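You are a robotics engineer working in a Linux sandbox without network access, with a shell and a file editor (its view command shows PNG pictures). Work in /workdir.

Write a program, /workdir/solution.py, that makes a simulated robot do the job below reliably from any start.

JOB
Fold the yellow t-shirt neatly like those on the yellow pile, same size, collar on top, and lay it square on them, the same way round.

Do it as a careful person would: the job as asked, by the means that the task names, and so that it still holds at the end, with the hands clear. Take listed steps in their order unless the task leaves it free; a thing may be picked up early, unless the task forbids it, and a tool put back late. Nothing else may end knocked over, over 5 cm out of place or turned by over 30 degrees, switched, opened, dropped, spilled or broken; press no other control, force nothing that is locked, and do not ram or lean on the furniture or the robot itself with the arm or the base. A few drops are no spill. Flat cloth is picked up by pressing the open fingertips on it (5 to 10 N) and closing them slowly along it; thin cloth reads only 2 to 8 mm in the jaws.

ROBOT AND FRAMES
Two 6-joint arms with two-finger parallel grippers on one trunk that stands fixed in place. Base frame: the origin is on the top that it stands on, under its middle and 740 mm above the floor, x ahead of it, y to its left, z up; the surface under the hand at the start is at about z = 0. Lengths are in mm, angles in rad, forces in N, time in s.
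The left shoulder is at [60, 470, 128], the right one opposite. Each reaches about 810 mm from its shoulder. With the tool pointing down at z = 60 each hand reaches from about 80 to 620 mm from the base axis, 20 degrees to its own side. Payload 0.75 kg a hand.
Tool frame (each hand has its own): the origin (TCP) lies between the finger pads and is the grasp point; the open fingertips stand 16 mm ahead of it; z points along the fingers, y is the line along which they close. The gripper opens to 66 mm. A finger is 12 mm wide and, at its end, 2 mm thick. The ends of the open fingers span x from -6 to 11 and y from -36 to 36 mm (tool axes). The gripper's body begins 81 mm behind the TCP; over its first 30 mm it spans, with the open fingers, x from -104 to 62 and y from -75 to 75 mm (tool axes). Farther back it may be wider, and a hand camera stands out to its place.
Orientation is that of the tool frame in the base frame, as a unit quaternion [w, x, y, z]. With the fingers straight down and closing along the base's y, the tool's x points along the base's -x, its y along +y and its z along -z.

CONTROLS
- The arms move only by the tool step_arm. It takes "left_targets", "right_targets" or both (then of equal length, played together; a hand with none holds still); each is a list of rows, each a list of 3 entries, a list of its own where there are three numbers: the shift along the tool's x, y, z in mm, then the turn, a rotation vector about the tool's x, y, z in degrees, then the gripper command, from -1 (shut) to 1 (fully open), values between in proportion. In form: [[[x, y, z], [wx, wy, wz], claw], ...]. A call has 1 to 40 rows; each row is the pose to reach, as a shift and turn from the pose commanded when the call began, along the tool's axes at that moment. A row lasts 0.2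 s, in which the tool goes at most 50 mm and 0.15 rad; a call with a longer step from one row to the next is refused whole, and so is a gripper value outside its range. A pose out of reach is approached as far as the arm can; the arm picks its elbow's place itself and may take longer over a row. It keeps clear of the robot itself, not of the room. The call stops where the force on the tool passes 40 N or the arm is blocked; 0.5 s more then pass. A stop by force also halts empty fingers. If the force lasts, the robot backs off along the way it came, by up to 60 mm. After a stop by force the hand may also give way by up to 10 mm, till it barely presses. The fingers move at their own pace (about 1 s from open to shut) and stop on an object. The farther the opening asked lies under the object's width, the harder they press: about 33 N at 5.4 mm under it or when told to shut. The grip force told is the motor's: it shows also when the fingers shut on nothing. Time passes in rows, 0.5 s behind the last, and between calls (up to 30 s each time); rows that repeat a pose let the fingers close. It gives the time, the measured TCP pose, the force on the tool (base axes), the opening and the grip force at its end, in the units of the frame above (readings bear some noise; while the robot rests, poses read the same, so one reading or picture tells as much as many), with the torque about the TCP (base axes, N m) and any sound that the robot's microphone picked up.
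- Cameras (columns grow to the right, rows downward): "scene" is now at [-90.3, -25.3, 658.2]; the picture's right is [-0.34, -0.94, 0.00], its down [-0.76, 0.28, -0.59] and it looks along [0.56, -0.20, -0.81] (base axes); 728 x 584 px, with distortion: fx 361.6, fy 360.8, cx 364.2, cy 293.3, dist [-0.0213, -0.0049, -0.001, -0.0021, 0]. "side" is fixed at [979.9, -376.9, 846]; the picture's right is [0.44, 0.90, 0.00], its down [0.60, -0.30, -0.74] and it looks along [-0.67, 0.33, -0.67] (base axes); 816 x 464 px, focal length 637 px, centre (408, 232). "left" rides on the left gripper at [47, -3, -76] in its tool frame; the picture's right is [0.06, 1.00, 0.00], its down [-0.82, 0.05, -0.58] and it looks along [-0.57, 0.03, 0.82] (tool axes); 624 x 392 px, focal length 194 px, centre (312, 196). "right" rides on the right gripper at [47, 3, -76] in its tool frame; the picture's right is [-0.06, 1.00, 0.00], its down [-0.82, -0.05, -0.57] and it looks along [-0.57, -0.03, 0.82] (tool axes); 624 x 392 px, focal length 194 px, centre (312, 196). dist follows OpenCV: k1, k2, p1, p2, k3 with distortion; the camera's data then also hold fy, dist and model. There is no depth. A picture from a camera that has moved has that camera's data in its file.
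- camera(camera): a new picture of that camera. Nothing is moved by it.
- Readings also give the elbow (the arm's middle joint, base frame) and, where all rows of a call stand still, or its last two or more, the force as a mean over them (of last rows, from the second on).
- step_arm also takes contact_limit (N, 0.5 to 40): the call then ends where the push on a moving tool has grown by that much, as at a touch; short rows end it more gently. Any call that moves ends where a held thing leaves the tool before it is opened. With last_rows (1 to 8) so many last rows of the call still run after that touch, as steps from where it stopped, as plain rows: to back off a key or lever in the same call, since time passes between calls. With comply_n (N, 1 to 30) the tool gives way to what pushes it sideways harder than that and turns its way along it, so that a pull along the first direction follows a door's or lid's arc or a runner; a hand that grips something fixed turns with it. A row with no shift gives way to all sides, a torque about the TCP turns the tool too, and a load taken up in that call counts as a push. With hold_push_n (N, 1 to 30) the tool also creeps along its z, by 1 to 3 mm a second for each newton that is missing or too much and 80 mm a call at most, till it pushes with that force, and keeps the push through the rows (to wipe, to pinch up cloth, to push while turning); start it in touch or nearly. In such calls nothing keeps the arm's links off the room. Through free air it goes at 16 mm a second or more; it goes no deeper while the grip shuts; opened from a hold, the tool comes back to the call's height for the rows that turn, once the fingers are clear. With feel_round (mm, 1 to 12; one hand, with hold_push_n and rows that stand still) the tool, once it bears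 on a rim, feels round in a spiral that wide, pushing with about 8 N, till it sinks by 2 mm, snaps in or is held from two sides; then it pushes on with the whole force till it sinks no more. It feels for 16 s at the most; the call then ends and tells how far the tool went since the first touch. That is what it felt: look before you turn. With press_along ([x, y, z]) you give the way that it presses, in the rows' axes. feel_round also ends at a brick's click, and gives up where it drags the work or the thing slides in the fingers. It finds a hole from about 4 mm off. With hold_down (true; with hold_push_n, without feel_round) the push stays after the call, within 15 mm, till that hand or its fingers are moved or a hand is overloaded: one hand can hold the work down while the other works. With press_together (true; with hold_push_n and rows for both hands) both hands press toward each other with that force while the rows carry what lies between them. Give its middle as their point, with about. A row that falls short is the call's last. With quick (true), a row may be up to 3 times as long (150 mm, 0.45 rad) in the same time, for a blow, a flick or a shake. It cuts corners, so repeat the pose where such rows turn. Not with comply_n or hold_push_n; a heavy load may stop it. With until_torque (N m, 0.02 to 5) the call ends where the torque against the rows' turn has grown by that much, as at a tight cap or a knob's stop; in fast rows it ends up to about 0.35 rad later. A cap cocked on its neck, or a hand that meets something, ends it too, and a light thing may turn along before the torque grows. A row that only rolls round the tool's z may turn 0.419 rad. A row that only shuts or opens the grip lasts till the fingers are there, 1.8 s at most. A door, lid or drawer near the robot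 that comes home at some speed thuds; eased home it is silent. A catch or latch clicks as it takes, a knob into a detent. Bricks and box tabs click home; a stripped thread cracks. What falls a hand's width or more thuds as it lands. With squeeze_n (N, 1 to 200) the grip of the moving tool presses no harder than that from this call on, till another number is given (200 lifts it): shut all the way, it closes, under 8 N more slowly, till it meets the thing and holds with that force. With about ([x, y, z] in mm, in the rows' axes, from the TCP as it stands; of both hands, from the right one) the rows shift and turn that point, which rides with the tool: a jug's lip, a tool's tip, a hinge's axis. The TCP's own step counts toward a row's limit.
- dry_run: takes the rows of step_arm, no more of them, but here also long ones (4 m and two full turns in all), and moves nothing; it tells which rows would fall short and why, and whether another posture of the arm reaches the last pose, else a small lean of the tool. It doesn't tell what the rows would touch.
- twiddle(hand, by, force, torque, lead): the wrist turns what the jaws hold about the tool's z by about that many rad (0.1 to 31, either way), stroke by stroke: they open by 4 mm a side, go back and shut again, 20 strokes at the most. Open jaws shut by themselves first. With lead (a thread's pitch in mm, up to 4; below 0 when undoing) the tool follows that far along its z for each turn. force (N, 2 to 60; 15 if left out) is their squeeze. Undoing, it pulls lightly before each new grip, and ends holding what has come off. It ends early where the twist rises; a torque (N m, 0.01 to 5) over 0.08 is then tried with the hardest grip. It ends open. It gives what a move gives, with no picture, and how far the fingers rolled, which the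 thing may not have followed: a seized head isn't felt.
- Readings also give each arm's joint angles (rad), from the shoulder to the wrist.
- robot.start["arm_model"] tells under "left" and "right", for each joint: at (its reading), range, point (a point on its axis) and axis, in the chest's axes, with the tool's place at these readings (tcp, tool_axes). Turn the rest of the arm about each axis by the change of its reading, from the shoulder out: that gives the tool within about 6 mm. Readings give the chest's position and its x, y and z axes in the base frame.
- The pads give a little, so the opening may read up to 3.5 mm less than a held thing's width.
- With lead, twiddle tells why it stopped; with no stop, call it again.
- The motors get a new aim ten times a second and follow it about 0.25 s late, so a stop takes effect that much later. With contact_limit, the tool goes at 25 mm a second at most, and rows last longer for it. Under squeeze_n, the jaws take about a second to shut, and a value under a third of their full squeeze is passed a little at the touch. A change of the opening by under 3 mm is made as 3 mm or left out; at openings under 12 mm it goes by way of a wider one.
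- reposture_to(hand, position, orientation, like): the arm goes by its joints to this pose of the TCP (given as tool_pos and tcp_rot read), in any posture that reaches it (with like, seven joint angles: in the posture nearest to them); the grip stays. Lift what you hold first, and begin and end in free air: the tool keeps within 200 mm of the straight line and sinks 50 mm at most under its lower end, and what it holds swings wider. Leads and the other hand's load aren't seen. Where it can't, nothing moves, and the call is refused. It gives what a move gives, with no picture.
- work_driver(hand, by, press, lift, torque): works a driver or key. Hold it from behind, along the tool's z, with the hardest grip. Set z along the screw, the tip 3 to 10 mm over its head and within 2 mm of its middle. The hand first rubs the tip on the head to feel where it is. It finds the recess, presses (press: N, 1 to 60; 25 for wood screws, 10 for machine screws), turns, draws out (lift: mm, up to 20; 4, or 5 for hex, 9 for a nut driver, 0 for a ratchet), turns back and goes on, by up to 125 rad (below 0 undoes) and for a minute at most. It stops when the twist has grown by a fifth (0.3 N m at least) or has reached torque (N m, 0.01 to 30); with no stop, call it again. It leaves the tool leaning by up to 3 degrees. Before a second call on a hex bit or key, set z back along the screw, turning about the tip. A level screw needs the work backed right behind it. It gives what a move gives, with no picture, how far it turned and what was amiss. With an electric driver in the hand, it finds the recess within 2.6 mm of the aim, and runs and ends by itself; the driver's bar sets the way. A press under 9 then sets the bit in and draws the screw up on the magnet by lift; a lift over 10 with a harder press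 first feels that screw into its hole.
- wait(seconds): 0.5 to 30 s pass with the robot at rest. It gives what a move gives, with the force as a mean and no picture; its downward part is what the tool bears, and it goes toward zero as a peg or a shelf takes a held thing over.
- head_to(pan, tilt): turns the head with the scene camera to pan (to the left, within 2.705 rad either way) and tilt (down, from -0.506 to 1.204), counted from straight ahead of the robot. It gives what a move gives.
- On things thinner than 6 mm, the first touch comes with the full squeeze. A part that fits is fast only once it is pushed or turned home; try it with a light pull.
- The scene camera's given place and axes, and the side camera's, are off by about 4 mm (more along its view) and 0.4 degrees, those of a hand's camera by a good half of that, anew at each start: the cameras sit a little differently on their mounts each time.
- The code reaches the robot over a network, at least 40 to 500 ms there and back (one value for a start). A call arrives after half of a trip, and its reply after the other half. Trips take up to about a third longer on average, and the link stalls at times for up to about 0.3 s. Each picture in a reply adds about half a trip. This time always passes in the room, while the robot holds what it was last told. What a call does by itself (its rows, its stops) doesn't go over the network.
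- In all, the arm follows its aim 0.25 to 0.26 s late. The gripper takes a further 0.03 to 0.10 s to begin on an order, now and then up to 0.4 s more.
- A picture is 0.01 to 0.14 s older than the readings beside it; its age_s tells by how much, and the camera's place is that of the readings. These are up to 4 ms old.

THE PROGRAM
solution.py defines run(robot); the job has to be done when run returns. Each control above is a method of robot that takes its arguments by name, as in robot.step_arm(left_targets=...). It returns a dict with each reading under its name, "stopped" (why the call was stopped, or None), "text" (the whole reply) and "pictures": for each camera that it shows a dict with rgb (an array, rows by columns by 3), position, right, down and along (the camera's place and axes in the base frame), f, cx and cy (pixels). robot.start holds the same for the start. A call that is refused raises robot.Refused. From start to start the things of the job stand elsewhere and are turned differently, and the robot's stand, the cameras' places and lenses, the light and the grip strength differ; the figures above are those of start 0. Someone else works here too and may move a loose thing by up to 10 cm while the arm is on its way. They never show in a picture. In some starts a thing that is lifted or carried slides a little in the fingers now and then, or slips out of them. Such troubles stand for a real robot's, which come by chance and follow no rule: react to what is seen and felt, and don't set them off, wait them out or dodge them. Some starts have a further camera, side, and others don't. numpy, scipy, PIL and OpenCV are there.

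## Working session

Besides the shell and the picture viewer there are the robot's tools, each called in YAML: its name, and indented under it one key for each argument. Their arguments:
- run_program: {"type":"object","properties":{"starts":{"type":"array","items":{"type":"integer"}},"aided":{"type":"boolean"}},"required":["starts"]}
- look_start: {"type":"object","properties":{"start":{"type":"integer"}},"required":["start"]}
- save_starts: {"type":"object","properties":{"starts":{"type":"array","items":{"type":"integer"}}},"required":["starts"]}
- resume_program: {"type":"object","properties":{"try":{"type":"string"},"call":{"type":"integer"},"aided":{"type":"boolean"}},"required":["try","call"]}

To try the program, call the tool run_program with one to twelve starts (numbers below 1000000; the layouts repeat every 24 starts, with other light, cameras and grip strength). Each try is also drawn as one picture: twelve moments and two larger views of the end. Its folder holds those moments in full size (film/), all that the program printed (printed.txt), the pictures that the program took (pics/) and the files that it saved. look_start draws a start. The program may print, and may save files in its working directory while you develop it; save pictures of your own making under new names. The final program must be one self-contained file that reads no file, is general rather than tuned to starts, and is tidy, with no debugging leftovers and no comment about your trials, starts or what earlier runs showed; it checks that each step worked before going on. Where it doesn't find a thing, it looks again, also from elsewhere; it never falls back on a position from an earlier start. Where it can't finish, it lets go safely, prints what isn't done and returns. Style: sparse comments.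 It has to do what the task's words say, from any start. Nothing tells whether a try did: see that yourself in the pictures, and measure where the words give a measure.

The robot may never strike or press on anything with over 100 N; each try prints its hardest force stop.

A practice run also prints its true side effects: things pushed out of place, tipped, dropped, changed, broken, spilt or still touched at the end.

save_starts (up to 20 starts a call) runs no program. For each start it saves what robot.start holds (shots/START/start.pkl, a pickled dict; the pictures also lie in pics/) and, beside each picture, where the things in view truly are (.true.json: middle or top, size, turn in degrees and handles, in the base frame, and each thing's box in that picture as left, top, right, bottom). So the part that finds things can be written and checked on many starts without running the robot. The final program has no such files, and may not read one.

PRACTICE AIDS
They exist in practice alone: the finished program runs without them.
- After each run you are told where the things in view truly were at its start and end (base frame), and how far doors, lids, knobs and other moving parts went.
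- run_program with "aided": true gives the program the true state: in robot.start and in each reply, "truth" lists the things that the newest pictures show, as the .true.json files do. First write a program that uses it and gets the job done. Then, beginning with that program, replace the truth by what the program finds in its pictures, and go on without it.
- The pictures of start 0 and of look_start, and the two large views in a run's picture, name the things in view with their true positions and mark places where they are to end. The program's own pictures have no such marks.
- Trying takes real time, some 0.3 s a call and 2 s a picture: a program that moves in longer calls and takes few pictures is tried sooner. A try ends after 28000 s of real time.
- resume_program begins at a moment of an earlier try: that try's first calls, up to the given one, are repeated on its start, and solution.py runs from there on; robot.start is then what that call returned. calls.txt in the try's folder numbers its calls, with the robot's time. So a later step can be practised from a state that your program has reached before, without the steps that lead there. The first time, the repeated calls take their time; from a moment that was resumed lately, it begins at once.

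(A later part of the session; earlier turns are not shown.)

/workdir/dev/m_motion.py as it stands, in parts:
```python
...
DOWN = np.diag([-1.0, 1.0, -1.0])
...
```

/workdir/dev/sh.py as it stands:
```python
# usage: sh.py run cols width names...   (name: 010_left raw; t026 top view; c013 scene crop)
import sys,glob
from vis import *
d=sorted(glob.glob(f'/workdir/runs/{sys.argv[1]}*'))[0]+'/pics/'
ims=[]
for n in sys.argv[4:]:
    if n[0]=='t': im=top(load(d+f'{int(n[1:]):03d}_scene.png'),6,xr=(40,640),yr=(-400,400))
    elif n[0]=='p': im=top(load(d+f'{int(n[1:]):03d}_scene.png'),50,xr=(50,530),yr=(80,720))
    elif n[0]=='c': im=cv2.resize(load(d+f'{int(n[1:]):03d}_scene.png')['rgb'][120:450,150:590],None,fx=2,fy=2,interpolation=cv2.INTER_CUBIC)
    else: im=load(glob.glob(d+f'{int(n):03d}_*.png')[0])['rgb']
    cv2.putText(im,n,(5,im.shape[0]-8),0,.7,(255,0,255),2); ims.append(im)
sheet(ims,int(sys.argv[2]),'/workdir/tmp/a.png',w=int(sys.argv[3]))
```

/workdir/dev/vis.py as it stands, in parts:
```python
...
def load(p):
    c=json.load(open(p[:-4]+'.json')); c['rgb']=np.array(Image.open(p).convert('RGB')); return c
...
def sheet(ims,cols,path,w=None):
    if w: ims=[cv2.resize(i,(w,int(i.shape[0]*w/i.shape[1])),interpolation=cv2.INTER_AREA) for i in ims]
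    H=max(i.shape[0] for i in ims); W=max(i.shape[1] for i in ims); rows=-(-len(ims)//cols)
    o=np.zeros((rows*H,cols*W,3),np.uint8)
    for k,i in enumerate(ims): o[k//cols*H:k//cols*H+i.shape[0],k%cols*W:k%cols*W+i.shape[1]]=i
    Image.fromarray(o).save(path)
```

```bash
cd /workdir/dev; cat m_vision.py dbg.py f3.py f4.py mk.sh all.sh lg.sh zm.py
```

```text
CELL = 2.0
GRID = np.stack(np.meshgrid(np.arange(-40, 760, CELL), np.arange(-900, 900, CELL), indexing='ij'), -1)

# Half the outline of a flat t-shirt: distance from the hem, distance from the middle line.
HALF_OUTLINE = np.array([[0, 0], [0, 165], [264, 166], [252, 204], [342, 257], [391, 171], [424, 95], [434, 68],
                         [447, 55], [435, 30], [432, 0]], float)


class Frame:
    """A place and a heading on the table."""

    def __init__(self, origin, yaw):
        self.origin, self.yaw = np.array(origin, float), float(yaw)
        self.axes = np.array([unit(yaw), unit(yaw + 90)])

    def __call__(self, along, across=0.0):
        return self.origin + np.array([along, across]) @ self.axes

    def local(self, points):
        return (points - self.origin) @ self.axes.T

    def moved(self, along, across=0.0, spin=0.0):
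        return Frame(self(along, across), self.yaw + spin)

    def toward(self, other, part):
        return Frame(self.origin + part * (other.origin - self.origin), self.yaw + part * (other.yaw - self.yaw))


def project(camera, points):
    rays = points - np.asarray(camera['position'])
    depth = np.maximum(rays @ np.asarray(camera['along']), 1.0)
    x, y = rays @ np.asarray(camera['right']) / depth, rays @ np.asarray(camera['down']) / depth
    k1, k2, p1, p2, k3 = camera.get('dist', np.zeros(5))
    r = np.minimum(x * x + y * y, 3.0)
    gain = 1 + k1 * r + k2 * r ** 2 + k3 * r ** 3
    x, y = x * gain + 2 * p1 * x * y + p2 * (r + 2 * x * x), y * gain + p1 * (r + 2 * y * y) + 2 * p2 * x * y
    return np.stack([camera['cx'] + camera['f'] * x, camera['cy'] + camera.get('fy', camera['f']) * y], -1) - 0.5


def yellow_map(camera, height):
    """Which cells of the grid, laid at this height, show yellow cloth."""
    pixels = project(camera, np.dstack([GRID, np.full(GRID.shape[:2], height)])).astype(np.float32)
    smooth = cv2.GaussianBlur(np.asarray(camera['rgb'], np.float32), (0, 0), 0.6)
    red, green, blue = cv2.split(cv2.remap(smooth, pixels, None, cv2.INTER_LINEAR))
    return ndimage.binary_opening(np.minimum(red, green) - blue > 0.32 * (red + 8))


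class Patch:
    """One piece of yellow cloth as seen from above."""

    def __init__(self, cells):
        self.cells = ndimage.binary_fill_holes(cells)
        self.points = GRID[self.cells]
        self.area = len(self.points) * CELL ** 2
        self.middle = self.points.mean(0)
        self.edge = GRID[self.cells & ~ndimage.binary_erosion(self.cells)]
        holes, count = ndimage.label(ndimage.binary_fill_holes(self.cells & ~cells))
        motif = max((GRID[holes == k + 1] for k in range(count)), key=len, default=[])
        self.motif = motif.mean(0) if len(motif) * CELL ** 2 > 3000 else None

    def box(self, yaw, spread=25):
        """The tightest rectangle turned about like yaw: its centred frame and its length and width."""
        best = None
        for angle in yaw + np.arange(-spread, spread + 0.1, 0.5):
            frame = Frame(self.middle, angle)
            low, high = np.percentile(frame.local(self.points[::3]), [2, 98], axis=0)
            if best is None or np.prod(high - low) < best[0]:
                best = np.prod(high - low), Frame(frame(*(low + high) / 2), angle), (high - low) / 0.96
        return best[1:]


def patches(camera, height):
    """The yellow pieces in view, largest first; pieces that touch are parted at their neck."""
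    cells = yellow_map(camera, height)
    parts, count = ndimage.label(ndimage.binary_fill_holes(cells))
    found = []
    for k in np.flatnonzero(np.bincount(parts.ravel())[1:] * CELL ** 2 > 15000) + 1:
        depth = ndimage.distance_transform_edt(parts == k) * CELL
        cores, count = ndimage.label(depth > 0.5 * depth.max())
        if count > 1:
            owner = cores[tuple(ndimage.distance_transform_edt(cores == 0, return_indices=True)[1])]
            found += [Patch(cells & (parts == k) & (owner == j + 1)) for j in range(count)]
        else:
            found.append(Patch(cells & (parts == k)))
    return sorted(found, key=lambda patch: -patch.area)


def outline_points():
    half = np.concatenate([np.linspace(a, b, int(np.linalg.norm(b - a) / 8) + 1, endpoint=False)
                           for a, b in zip(HALF_OUTLINE, HALF_OUTLINE[1:])])
    return np.vstack([half, half * [1, -1]])


def fit_shirt(patch, guesses, shown=lambda along, across: along > -1):
    """The frame at the middle of the hem, fitted by the part of the outline that shows, and the share that matches."""
    model = outline_points()
    model = model[shown(*model.T)]
    gap = (ndimage.distance_transform_edt(~patch.cells) - ndimage.distance_transform_edt(patch.cells)) * CELL

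    def misfit(pose):
        points = pose[:2] + model @ Frame(pose[:2], pose[2]).axes
        return ndimage.map_coordinates(gap, ((points - GRID[0, 0]) / CELL).T, order=1, mode='nearest')

    fits = [optimize.least_squares(misfit, [*guess.origin, guess.yaw], loss='soft_l1', f_scale=3.0,
                                   x_scale=[4, 4, 1], max_nfev=40) for guess in guesses]
    best = min(fits, key=lambda fit: fit.cost)
    return Frame(best.x[:2], (best.x[2] + 180) % 360 - 180), float(np.mean(np.abs(best.fun) < 10))


import time, json, sys
T0=time.time(); LOG=open('log.txt','w'); HOV=open('hover.txt','w'); CAMS={}
np.set_printoptions(precision=1,suppress=True)
def log(*a): print(*a,file=LOG,flush=True)
Frame.__repr__=lambda s:f'<{s.origin} {s.yaw:.1f}>'
_play=Arms.play
def play(s,targets,hands):
    f=sys._getframe(2)
    if f.f_code.co_name=='carry': f=f.f_back
    tag=f.f_code.co_name
    try: _play(s,targets,hands)
    finally:
        r=s.reply
        log(f"{tag} t{r['t']:.1f} w{time.time()-T0:.0f}",*[f"| {h[0]} {s.aim[h][0].round().astype(int)} e{(s.tip(h)-s.aim[h][0]).round().astype(int)} F{np.round(r[h+'_contact_force']).astype(int)} op {r[h+'_opening']} {r[h+'_gripper_force']:.0f}" for h in hands],r['stopped'] or '')
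        extra=[l for l in r['text'].split('\n') if not l.startswith(('t:','left_','right_','chest','head','truth')) and 'allow a turn' not in l]
        if extra: log('   ',extra)
        for t in r.get('truth',[]):
            if t['name']=='yellow t-shirt':
                q=np.array(t['own_corners']+[t['neck']]).astype(int)
                if np.abs(q-getattr(s,'lastq',0)).max()>3: log('      T',q.tolist(),t['top_z']); s.lastq=q
    for c in CAMS.get(tag,()):
        try: s.robot.camera(camera=c)
        except s.robot.Refused: pass
Arms.play=play
_picture=Job.picture
def picture(s,*a,**k):
    c=_picture(s,*a,**k); s.n=getattr(s,'n',0)+1
    import pickle; pickle.dump((sys._getframe(1).f_code.co_name,c,{h:s.arms.pose(h)+(s.arms.opening(h),) for h in SIDE}),open(f'view{s.n:02d}.pkl','wb'))
    return c
Job.picture=picture
def resumed(robot):
    if 'left_tool_pos' not in robot.start: robot.start=robot.wait(seconds=0.5)
    J=Job(robot); A=J.arms
    for h,k in SIDE.items():
        p=np.array([290,300.*k,290])
        if np.linalg.norm(A.tip(h)-p)<25:
            A.aim[h]=(p,facing(),A.aim[h][2]); A.sense[h]=np.array([0,0,-1.]); A.sent[h]=A.lead(h,p,facing())
    return J
def prof(s,p,us):
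    L=s.local(p.points); return [(u,int(L[abs(L[:,0]-u)<8,1].min(initial=0)),int(L[abs(L[:,0]-u)<8,1].max(initial=0))) for u in us],'u',[(v,int(L[abs(L[:,1]-v)<8,0].min(initial=999)),int(L[abs(L[:,1]-v)<8,0].max(initial=0))) for v in (-70,0,70)]
def run(robot):
    CAMS.update(fold_side=['side'],fold_hem=['side'],scoop=['left'],lay=['side'])
    J=Job(robot); J.park()
    def see(z=3): return patches(J.picture(0.15),z)
    pile=patches(J.picture(0.15),42)[1]; pb,ps=pile.box(0,44); P=Frame(pile.motif,pb.yaw+1).moved(44); log('pile',P,ps)
    def mine(z=3): return max(see(z),key=lambda p:np.linalg.norm(p.middle-P.origin))
    p=mine(); s,q=fit_shirt(p,[Frame(p.middle,a).moved(-230) for a in (-30,0,30)]); log('shirt',s,q)
    J.fold_hem(s)
    p=mine(6); s,q=fit_shirt(p,[Frame(p.motif,70).moved(-294)],lambda u,v:u>235); log('half',s,q,s.local(p.motif),prof(s,p,(235,300,390)))
    if q<.7: return
    J.fold_side(s,1,0)
    p=mine(8); s,q=fit_shirt(p,[Frame(p.motif,70).moved(-294)],lambda u,v:(u>235)&(v<60)); log('third',s,q,s.local(p.motif),prof(s,p,(235,300,390)))
    if q<.7: return
    J.fold_side(s,-1,6)
    p=mine(15); b,sz=p.box(70); log('bundle',b,sz,b.local(p.motif),prof(b,p,(-90,0,80)))
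    if sz[1]>220: return
    J.slide(b,Frame((310,-120),5))
    p=mine(15); b,sz=p.box(5); log('bundle',b,sz,b.local(p.motif),prof(b,p,(-90,0,80)))
    if sz[1]>220: return
    J.scoop(b.moved(0,sz[1]/2-78,75),80)
    J.lay(b.moved(0,sz[1]/2-78,75),P.moved(0,sz[1]/2-78,75),110)
    J.picture(0.15); robot.camera(camera='side')
def prof(s,p,us):
    L=s.local(p.points); return [(u,int(L[abs(L[:,0]-u)<8,1].min(initial=0)),int(L[abs(L[:,0]-u)<8,1].max(initial=0))) for u in us],'u',[(v,int(L[abs(L[:,1]-v)<8,0].min(initial=999)),int(L[abs(L[:,1]-v)<8,0].max(initial=0))) for v in (-70,0,70)]
def byfold(p,yaw):
    f=Frame(p.motif,yaw); L=f.local(p.edge); L=L[(L[:,0]<-50)&(L[:,1]>-140)&(L[:,1]<min(140,L[:,1].max()-35))]
    return Frame(p.motif,yaw-np.degrees(np.polyfit(L[:,1],L[:,0],1)[0])).moved(-294)
def run(robot):
    CAMS.update(fold_side=['side'],fold_hem=['side'],scoop=['left'],lay=['side'])
    J=resumed(robot)
    def see(z=3): return patches(J.picture(0.15),z)
    P=Frame((288.8,258.1),-9)
    def mine(z=3): return max(see(z),key=lambda p:np.linalg.norm(p.middle-P.origin))
    p=mine(8); s=byfold(p,70); log('half',s,prof(s,p,(235,300,390)))
    J.fold_side(s,1,0)
    p=mine(10); s=byfold(p,70); log('third',s,prof(s,p,(235,300,390)))
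    if s.local(p.points)[:,1].max()>125: return
    J.fold_side(s,-1,6)
    p=mine(15); b,sz=p.box(70); log('bundle',b,sz,b.local(p.motif),prof(b,p,(-90,0,80))); robot.camera(camera='side')
    if sz[1]>220: return
    J.slide(b,Frame((310,-120),5))
    p=mine(15); b,sz=p.box(5); log('bundle',b,sz,b.local(p.motif),prof(b,p,(-90,0,80)))
    if sz[1]>220: return
    J.scoop(b.moved(0,sz[1]/2-78,75),80)
    J.lay(b.moved(0,sz[1]/2-78,75),P.moved(0,sz[1]/2-78,75),110)
    J.picture(0.15); robot.camera(camera='side')
cd /workdir; cat dev/m_motion.py dev/m_vision.py dev/m_task.py dev/dbg.py dev/$1.py > solution.py; python3 -m py_compile solution.py
cd /workdir/dev; python3 sh.py $1 ${2:-4} ${3:-480} $(ls ../runs/$1*/pics/*.png | xargs -n1 basename | grep -v ^000 | sed 's/\(.*\)_scene.png/c\1/; s/_.*png//' | xargs | sed 's/c\([0-9]*\)$/t\1/')
d=$(ls -d /workdir/runs/$1* | head -1); date; ls $d/pics/*.png | xargs -n1 basename | sed 's/.png//' | xargs; cat $d/log.txt | cut -c1-220 | grep -v "${2:-^park}" | sed 's/  */ /g; s/\[ /[/g; s/, /,/g'
# usage: zm.py run cols names: N:x,y,z,r  crop around a base point ; tN:x,y,z,r top view
import sys,glob
from vis import *
d=sorted(glob.glob(f'/workdir/runs/{sys.argv[1]}*'))[0]+'/pics/'
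ims=[]; cols=int(sys.argv[2]); W=min(640,1900//cols)
for a in sys.argv[3:]:
    n,*q=a.split(':')
    if q: x,y,z,r=map(float,q[0].split(','))
    c=load(glob.glob(d+f"{int(n.lstrip('t')):03d}_*.png")[0])
    if n[0]=='t': im=top(c,z,xr=(x-r,x+r),yr=(y-r,y+r),s=2*r/W)
    else:
        p=project(c,[x,y,z]); k=c['f']*r/(np.array([x,y,z])-c['position']).dot(c['along']); s=W/2/k
        im=cv2.warpAffine(c['rgb'],np.array([[s,0,W/2-s*p[0]],[0,s,W*.4-s*p[1]]]),(W,int(W*.8)),flags=cv2.INTER_CUBIC)
    cv2.putText(im,n,(5,im.shape[0]-8),0,.7,(255,0,255),2); ims.append(im)
sheet(ims,cols,'/workdir/tmp/a.png')
```

```bash
cd /workdir; bash dev/lg.sh 013; bash dev/all.sh 013
```

```text
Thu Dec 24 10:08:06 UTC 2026
031_scene 034_scene 040_side 042_side 044_side 047_side 049_side 053_scene 056_scene 063_side 065_side 068_side 070_side 072_side 076_scene 077_side
half <[203.8 -353.7] 70.1> ([(235,-168,162),(300,-212,219),(390,-197,187)],'u',[(-70,222,441),(0,222,436),(70,222,442)])
touch t43.3 w170 | l [250 39 22] e[2 -4 7] F[1 -2 5] op 52.2 0 | r [202 -92 22] e[-1 -1 4] F[1 2 5] op 52.5 0 
 T [[195,96,2],[495,-18,3],[474,-87,1],[147,20,1],[347,58,5]] 27.0
press t45.7 w177 | l [250 39 -6] e[1 -2 10] F[2 -4 11] op 52.2 0 | r [202 -92 -6] e[1 3 12] F[0 0 16] op 52.5 0 
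press t46.4 w183 | l [250 39 -15] e[2 -5 19] F[1 0 18] op 52.5 1 
pinch t49.0 w203 | l [250 39 -15] e[3 -7 18] F[3 -5 17] op 6.1 22 | r [202 -92 -6] e[1 4 12] F[0 -1 12] op 6.7 20 
 T [[219,86,2],[475,-25,5],[456,-98,1],[146,15,1],[328,57,5]] 28.0
fold_side t51.7 w225 | l [391 -12 162] e[-1 -2 9] F[-14 16 -8] op 5.8 21 | r [343 -143 162] e[-3 2 0] F[0 2 -9] op 6.4 19 
 T [[400,21,106],[479,-22,2],[455,-97,1],[348,-50,32],[417,31,116]] 193.0
fold_side t53.6 w242 | l [306 19 105] e[-2 -1 3] F[8 -17 0] op 5.8 21 | r [258 -113 105] e[0 0 3] F[1 4 7] op 6.4 18 
 T [[315,51,41],[477,-21,2],[455,-97,1],[301,-48,1],[352,56,61]] 129.0
fold_side t56.1 w262 | l [217 51 12] e[0 -1 8] F[2 -11 -2] op 5.8 22 | r [169 -80 12] e[2 -1 5] F[2 -7 5] op 6.4 18 
 T [[273,60,2],[440,3,4],[438,-83,1],[290,-42,1],[290,79,14]] 40.0
fold_side t57.8 w279 | l [217 51 12] e[0 -1 8] F[0 1 -1] op 29.9 0 | r [169 -80 12] e[2 -1 5] F[1 0 0] op 30.2 0 
 T [[269,56,1],[440,3,4],[438,-82,1],[288,-43,1],[289,78,12]] 38.0
fold_side t59.3 w290 | l [195 59 80] e[4 0 3] F[0 0 -8] op 29.9 0 | r [147 -73 80] e[2 1 -3] F[0 0 -10] op 30.4 0 
third <[150.9 -333.4] 69.8> ([(235,-160,108),(300,-214,97),(390,-186,84)],'u',[(-70,223,435),(0,222,435),(70,225,440)])
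touch t67.8 w303 | l [369 -3 22] e[6 1 9] F[2 -2 5] op 54.5 0 | r [321 -135 22] e[-2 2 2] F[2 1 6] op 52.5 0 
press t70.2 w313 | l [369 -3 -6] e[4 1 11] F[4 -2 6] op 54.5 0 | r [321 -135 -6] e[1 5 12] F[0 -1 18] op 52.5 0 
press t71.6 w326 | l [369 -3 -16] e[5 -3 19] F[4 -2 14] op 53.4 0 
press t72.3 w332 | l [369 -3 -21] e[6 -4 24] F[8 -6 18] op 53.9 1 
 T [[268,55,1],[440,1,2],[437,-82,1],[287,-45,1],[291,74,8]] 42.0
pinch t78.7 w401 | l [369 -3 -21] e[3 -6 24] F[-3 2 13] op 6.4 15 | r [321 -135 -6] e[1 7 12] F[-2 0 15] op 8.7 11 
 T [[270,53,2],[420,6,2],[435,-83,1],[287,-45,1],[311,65,4]] 37.0
fold_side t81.4 w431 | l [228 48 168] e[3 -1 4] F[9 -15 1] op 6.4 14 | r [180 -83 168] e[1 0 -4] F[1 2 -9] op 8.1 10 
 T [[269,54,2],[250,74,136],[234,24,56],[286,-46,3],[239,94,92]] 198.0
fold_side t83.3 w451 | l [313 17 111] e[1 -1 8] F[-15 18 -6] op 6.4 14 | r [264 -114 111] e[-1 -2 3] F[-2 0 5] op 8.1 9 
 T [[269,53,2],[330,44,83],[317,-12,5],[286,-47,2],[301,69,43]] 144.0
fold_side t85.5 w477 | l [402 -15 18] e[2 1 10] F[-18 17 1] op 6.4 14 | r [354 -147 18] e[-1 2 4] F[-12 -7 3] op 8.1 10 
 T [[270,53,2],[399,18,1],[324,-23,1],[288,-47,1],[340,54,5]] 52.0
fold_side t86.6 w489 | l [402 -15 18] e[5 0 9] F[-18 18 -1] op 29.9 0 | r [354 -147 18] e[1 3 4] F[-12 -6 1] op 30.4 0 
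fold_side t88.1 w502 | l [423 -23 86] e[2 -3 10] F[22 -22 1] op 29.9 0 | r [375 -155 86] e[0 2 1] F[14 8 -1] op 30.4 0 
bundle <[305.3 -43.5] 69.5> [208.3 239. ] [-35.4 -9.4] ([(-90,-117,129),(0,-120,120),(80,-123,112)],'u',[(-70,-101,110),(0,-106,102),(70,-105,106)])
```

View /workdir/tmp/a.png

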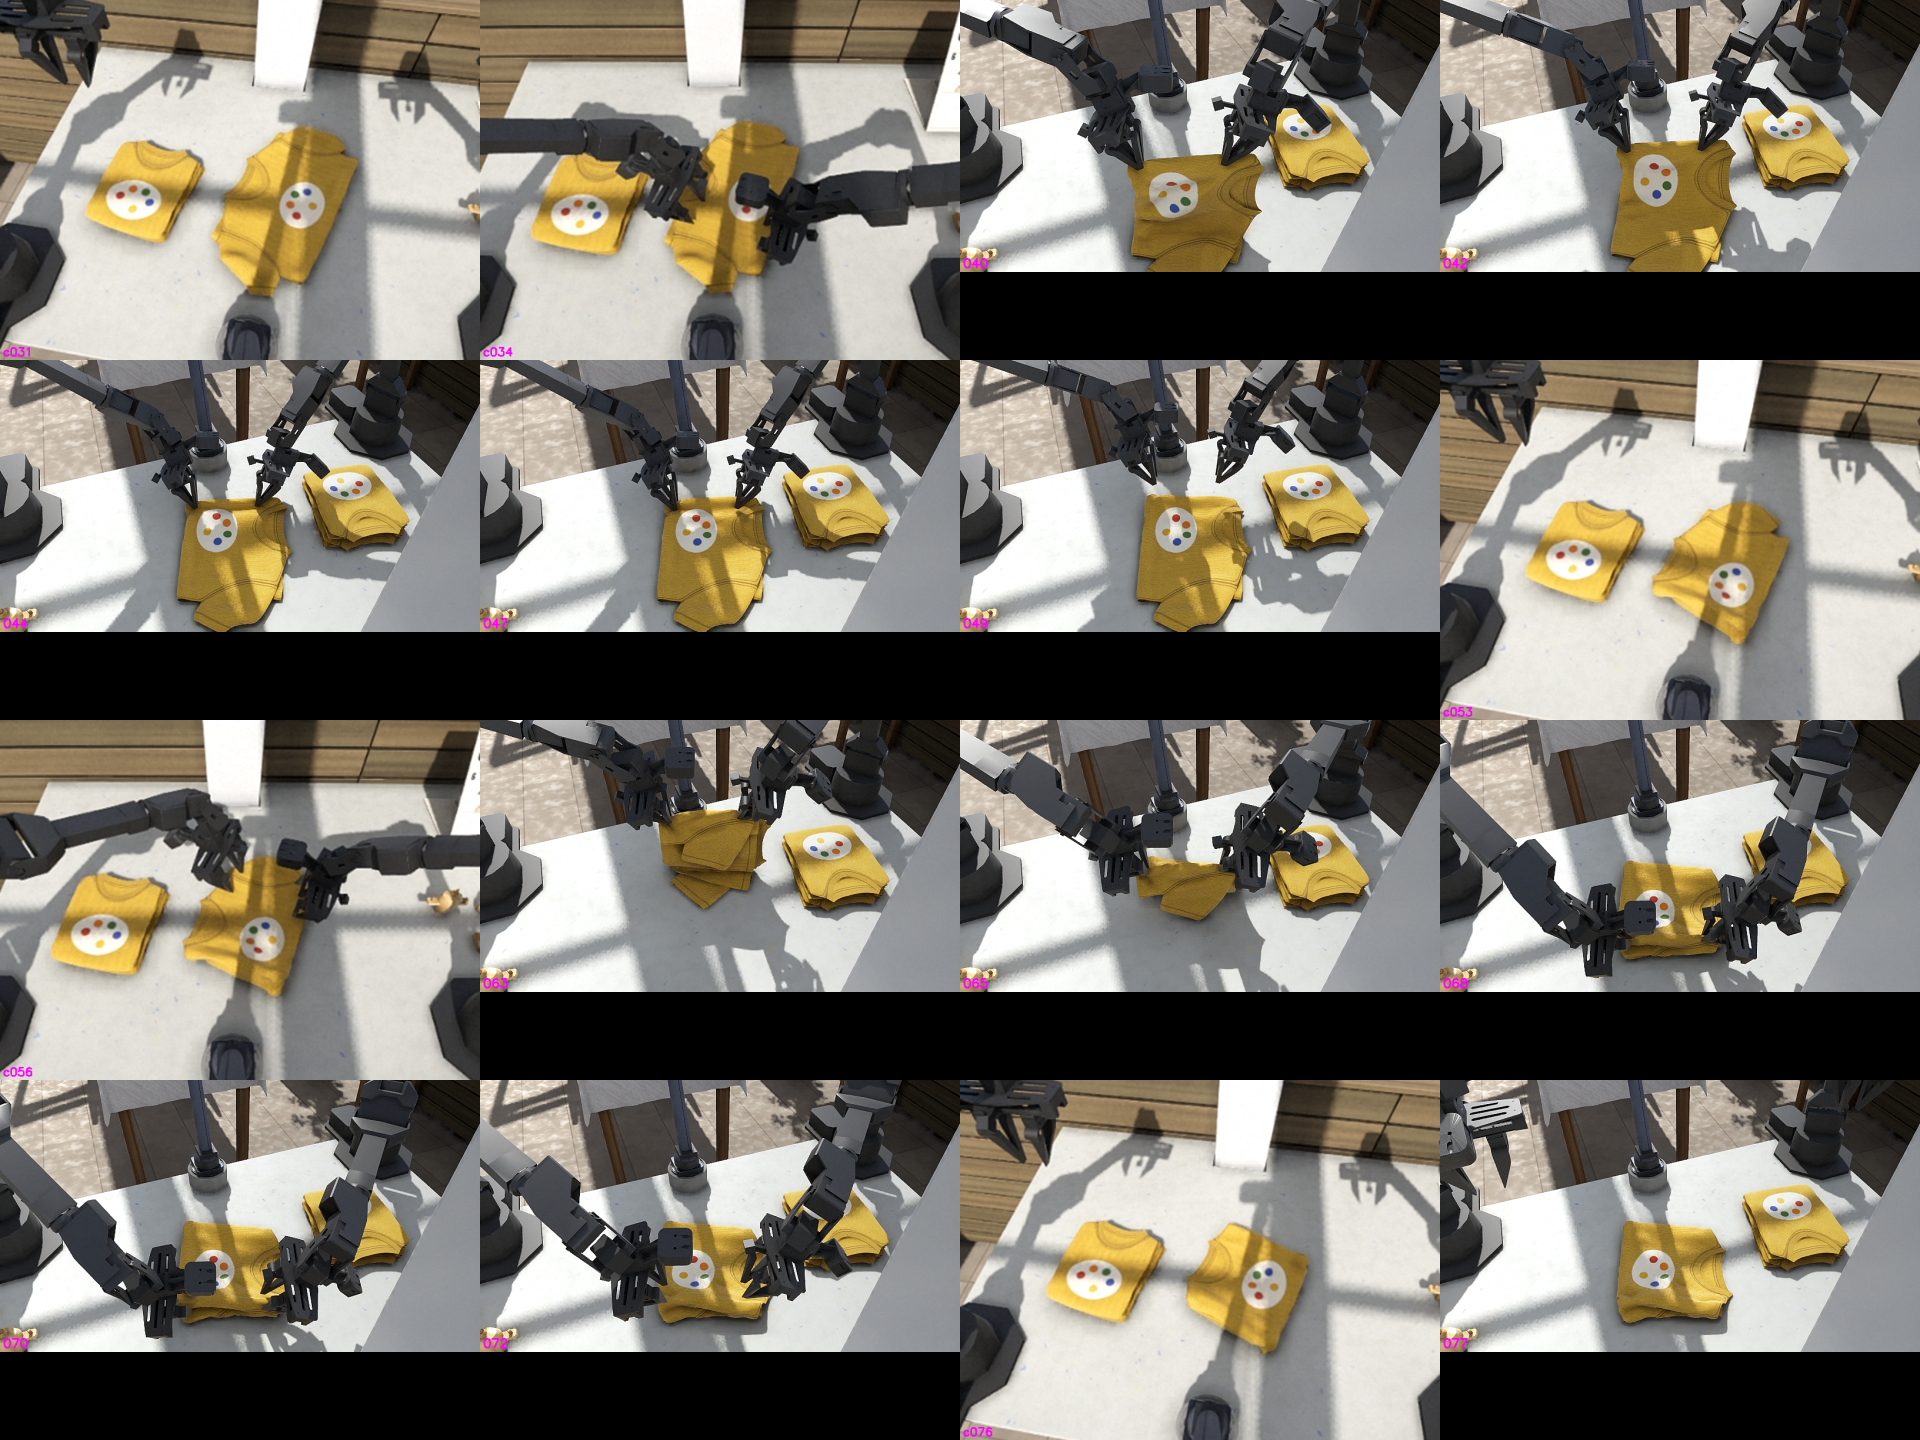

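```bash
cd /workdir/dev; python3 zm.py 013 3 t53:320,0,10,260 t76:300,80,15,320 77:305,-43,10,170 49:300,-20,10,190 63:240,-20,70,170 65:300,-40,50,170 68:350,-60,10,170 70:350,-60,10,170 47:250,-20,10,170
```

```text
(no output)
```

View /workdir/tmp/a.png

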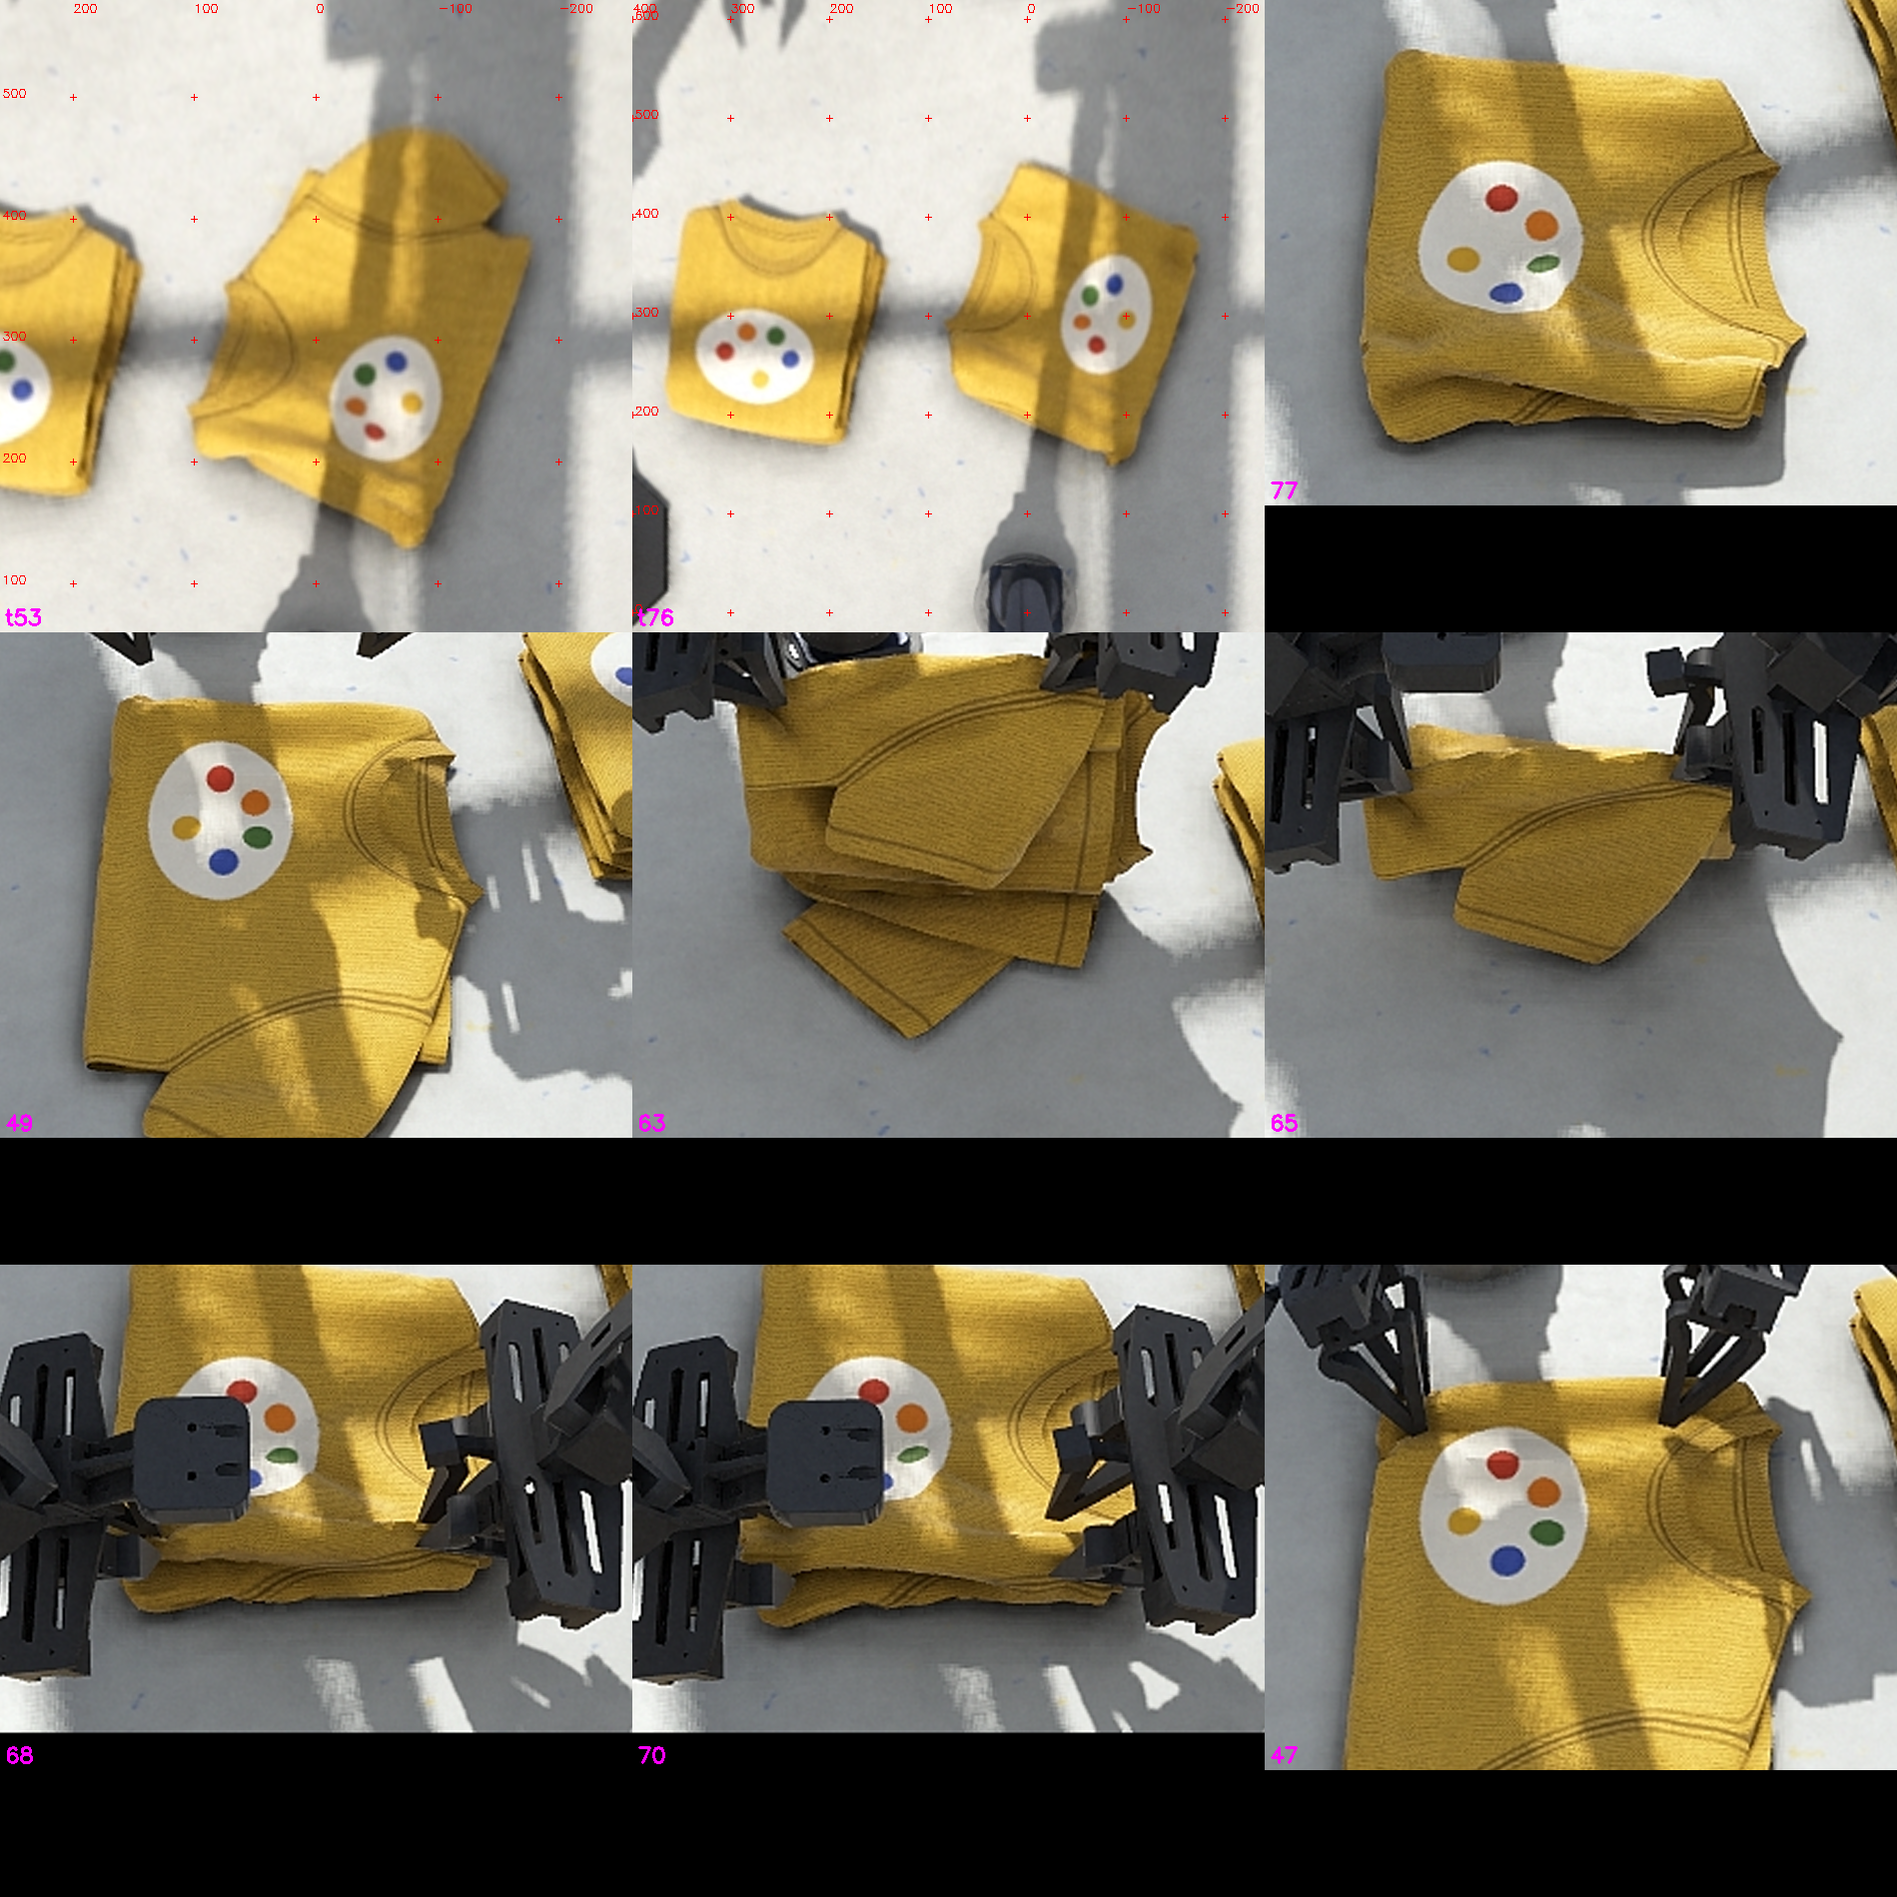

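```bash
cd /workdir
ls shots/*/pics/*side.png | xargs; python3 - <<'E'
import json,glob
for s in range(12):
    T={}
    for f in glob.glob(f'/workdir/shots/{s}/pics/*.true.json'):
        d=json.load(open(f))
        for t in (d if isinstance(d,list) else d.get('things',d)): T[t['name']]=t
    print(s,[(n[:14],[int(x) for x in t.get('middle',t.get('top',t.get('centre',[0,0])))[:2]],[int(x) for x in t.get('size',[])]) for n,t in T.items() if 'shirt' not in n])
print(T.keys()); print(list(T.values())[0])
E
cat dev/fake.py dev/tv.py dev/vis.py
```

```text
shots/0/pics/000_side.png shots/1/pics/000_side.png shots/10/pics/000_side.png shots/11/pics/000_side.png shots/2/pics/000_side.png shots/3/pics/000_side.png shots/4/pics/000_side.png shots/5/pics/000_side.png shots/6/pics/000_side.png shots/7/pics/000_side.png shots/8/pics/000_side.png shots/9/pics/000_side.png
0 [('wooden chest', [324, -455], [88, 33, 78]), ('wooden foot', [239, -510], [21, 42, 34])]
1 [('wooden chest', [324, -455], [88, 33, 78]), ('wooden foot', [239, -510], [21, 42, 34])]
2 [('wooden chest', [324, -455], [88, 33, 78]), ('wooden foot', [239, -570], [21, 42, 34]), ('wooden pelvis', [325, -560], [54, 32, 54])]
3 [('wooden chest', [324, -455], [88, 33, 78]), ('wooden foot', [239, -510], [21, 42, 34]), ('wooden pelvis', [325, -560], [54, 32, 54])]
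4 [('wooden chest', [324, -455], [88, 33, 78]), ('wooden foot', [239, -510], [21, 42, 34])]
5 [('wooden chest', [324, -455], [88, 33, 78]), ('wooden foot', [239, -510], [21, 42, 34])]
6 [('wooden chest', [324, -455], [88, 33, 78]), ('wooden foot', [239, -570], [21, 42, 34]), ('wooden pelvis', [325, -560], [54, 32, 54])]
7 [('wooden chest', [324, -455], [88, 33, 78]), ('wooden pelvis', [325, -560], [54, 32, 54]), ('wooden foot', [239, -570], [21, 42, 34]), ('figure plinth', [295, -690], [124, 124, 30]), ('leaflet', [588, -730], [420, 193, 265]), ('wooden thigh', [354, -815], [24, 24, 78]), ('wooden head', [294, -815], [30, 30, 40]), ('wooden upper a', [227, -820], [70, 20, 26]), ('wooden shin', [294, -868], [18, 18, 70])]
8 [('wooden chest', [274, -405], [88, 33, 78]), ('wooden foot', [189, -460], [21, 42, 34]), ('wooden pelvis', [275, -510], [54, 32, 54])]
9 [('wooden chest', [274, -255], [88, 33, 78]), ('wooden foot', [189, -370], [21, 42, 34]), ('wooden pelvis', [275, -360], [54, 32, 54])]
10 [('wooden chest', [274, -255], [88, 33, 78]), ('wooden foot', [189, -370], [21, 42, 34]), ('wooden pelvis', [275, -360], [54, 32, 54])]
11 [('wooden chest', [324, -355], [88, 33, 78]), ('wooden foot', [239, -470], [21, 42, 34]), ('wooden pelvis', [325, -460], [54, 32, 54])]
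dict_keys(['yellow t-shirt', 'wooden chest', 'folded yellow t-shirt', 'wooden foot', 'wooden pelvis'])
{'name': 'yellow t-shirt', 'centre': [379.0, 15.0, 2.0], 'corners': [[481.0, 273.0, 3.0], [139.0, 169.0, 2.0], [157.0, -163.0, 2.0], [506.0, -230.0, 3.0]], 'top_z': 9.0, 'own_corners': [[139.0, 169.0, 2.0], [157.0, -163.0, 2.0], [506.0, -230.0, 3.0], [481.0, 273.0, 3.0]], 'lies_open': 1.0, 'neck': [582.0, 26.0, 2.0], 'box': [30, 0, 347, 234]}
import sys; sys.path.insert(0,'/workdir/dev')
import vis
exec(''.join(open(f'/workdir/dev/m_{n}.py').read() for n in ('motion','vision','task')))
np.set_printoptions(precision=0,suppress=True,linewidth=200)
class Fake:
    class Refused(Exception): pass
    def __init__(s,n=1):
        s.start=vis.start(n); s.r=dict(s.start); s.stat={}
        s.p={h:(np.array(s.r[h+'_tool_pos']),Rotation.from_quat(np.roll(s.r[h+'_tcp_rot'],-1)).as_matrix()) for h in SIDE}
    def head_to(s,**k): return s.r
    def camera(s,camera): return s.start
    def step_arm(s,quick=False,**k):
        f=sys._getframe(3)
        while f.f_code.co_name in ('carry','press','touch','pinch'): f=f.f_back
        for h in SIDE:
            p0,R0=s.p[h]; last=None
            for d,w,g in k.get(h+'_targets',[]):
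                p=p0+R0@d; R=R0@Rotation.from_rotvec(w,degrees=True).as_matrix(); s.p[h]=(p,R)
                arm=wrist(h,p+16*R[:,2],R); a=arm_angles(arm); e=Rotation.from_matrix(forearm(a)[1].T@R).as_euler('ZYZ')
                q=np.degrees(np.r_[a,e]); dq=0 if last is None else np.abs(q-last).max(); last=q
                s.stat.setdefault((f.f_code.co_name,h),[]).append(np.r_[q,np.linalg.norm(arm),dq,quick])
                s.r[h+'_tool_pos']=p; s.r[h+'_tcp_rot']=np.roll(Rotation.from_matrix(R).as_quat(),1); s.r[h+'_opening']=max(7,g*33+33)
                s.r[h+'_contact_force']=[0,0,max(0,-(p+16*R[:,2])[2]+abs(R[2,1])*(g*33+33)/2)]
        return s.r
    def report(s,all=False):
        for k,v in s.stat.items():
            v=np.array(v); lo,hi=v.min(0),v.max(0)
            bad=hi[1]>79 or hi[2]>160 or max(-lo[3],hi[3],-lo[5],hi[5])>170 or hi[4]>122 or lo[4]<12 or hi[7]>25
            if all or bad: print('BAD' if bad else '   ',k,len(v),lo[:7],hi)
        s.stat={}
import sys,time,json; sys.path.insert(0,'/workdir/dev')
import vis
exec(open('/workdir/dev/m_motion.py').read()+open('/workdir/dev/m_vision.py').read())
def truth(s):
    T={}
    for cam in ('scene','side','left','right'):
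        try:
            for t in json.load(open(f'/workdir/shots/{s}/pics/000_{cam}.true.json'))['things']: T[t['name']+str(t['centre'][2]>20)]=t
        except Exception as e: pass
    return T['yellow t-shirtFalse'],T['folded yellow t-shirtTrue'],T.get('folded yellow t-shirtFalse')
import numpy as np, cv2, json, pickle
from PIL import Image
def project(c,P):
    P=np.asarray(P,float)-np.asarray(c['position'])
    z=P@np.asarray(c['along']); x=P@np.asarray(c['right'])/z; y=P@np.asarray(c['down'])/z
    if c.get('dist') is not None:
        k1,k2,p1,p2,k3=c['dist']; r=x*x+y*y; g=1+k1*r+k2*r*r+k3*r**3
        x,y=x*g+2*p1*x*y+p2*(r+2*x*x), y*g+p1*(r+2*y*y)+2*p2*x*y
        x=np.where(r>3,1e3,x)
    x=np.where(z<=0,1e3,x)
    return np.stack([c['cx']+c['f']*x,c['cy']+c.get('fy',c['f'])*y],-1)
def top(c,z=0,xr=(-150,800),yr=(-600,750),s=1.0,grid=True):
    xs=np.arange(xr[1],xr[0],-s); ys=np.arange(yr[1],yr[0],-s)
    X,Y=np.meshgrid(xs,ys,indexing='ij')
    uv=project(c,np.stack([X,Y,np.full_like(X,z)],-1)).astype(np.float32)
    im=cv2.remap(c['rgb'],uv[...,0]-.5,uv[...,1]-.5,cv2.INTER_CUBIC)
    if grid:
        for x in range(-200,900,100):
            for y in range(-700,900,100):
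                p=(int((yr[1]-y)/s),int((xr[1]-x)/s)); cv2.drawMarker(im,p,(255,0,0),cv2.MARKER_CROSS,7,1)
            cv2.putText(im,str(x),(2,int((xr[1]-x)/s)),0,.4,(255,0,0),1)
        for y in range(-700,900,100): cv2.putText(im,str(y),(int((yr[1]-y)/s),12),0,.4,(255,0,0),1)
    return im
def load(p):
    c=json.load(open(p[:-4]+'.json')); c['rgb']=np.array(Image.open(p).convert('RGB')); return c
def start(s): return pickle.load(open(f'/workdir/shots/{s}/start.pkl','rb'))
def sheet(ims,cols,path,w=None):
    if w: ims=[cv2.resize(i,(w,int(i.shape[0]*w/i.shape[1])),interpolation=cv2.INTER_AREA) for i in ims]
    H=max(i.shape[0] for i in ims); W=max(i.shape[1] for i in ims); rows=-(-len(ims)//cols)
    o=np.zeros((rows*H,cols*W,3),np.uint8)
    for k,i in enumerate(ims): o[k//cols*H:k//cols*H+i.shape[0],k%cols*W:k%cols*W+i.shape[1]]=i
    Image.fromarray(o).save(path)
```

```bash
cd /workdir/dev; python3 - <<'E'
from vis import *
ims=[]
for s in range(12):
    c=load(f'/workdir/shots/{s}/pics/000_scene.png'); im=cv2.resize(c['rgb'],(480,385)); cv2.putText(im,str(s),(5,375),0,.7,(255,0,255),2); ims.append(im)
sheet(ims,4,'/workdir/tmp/a.png')
E
```

```text
(no output)
```

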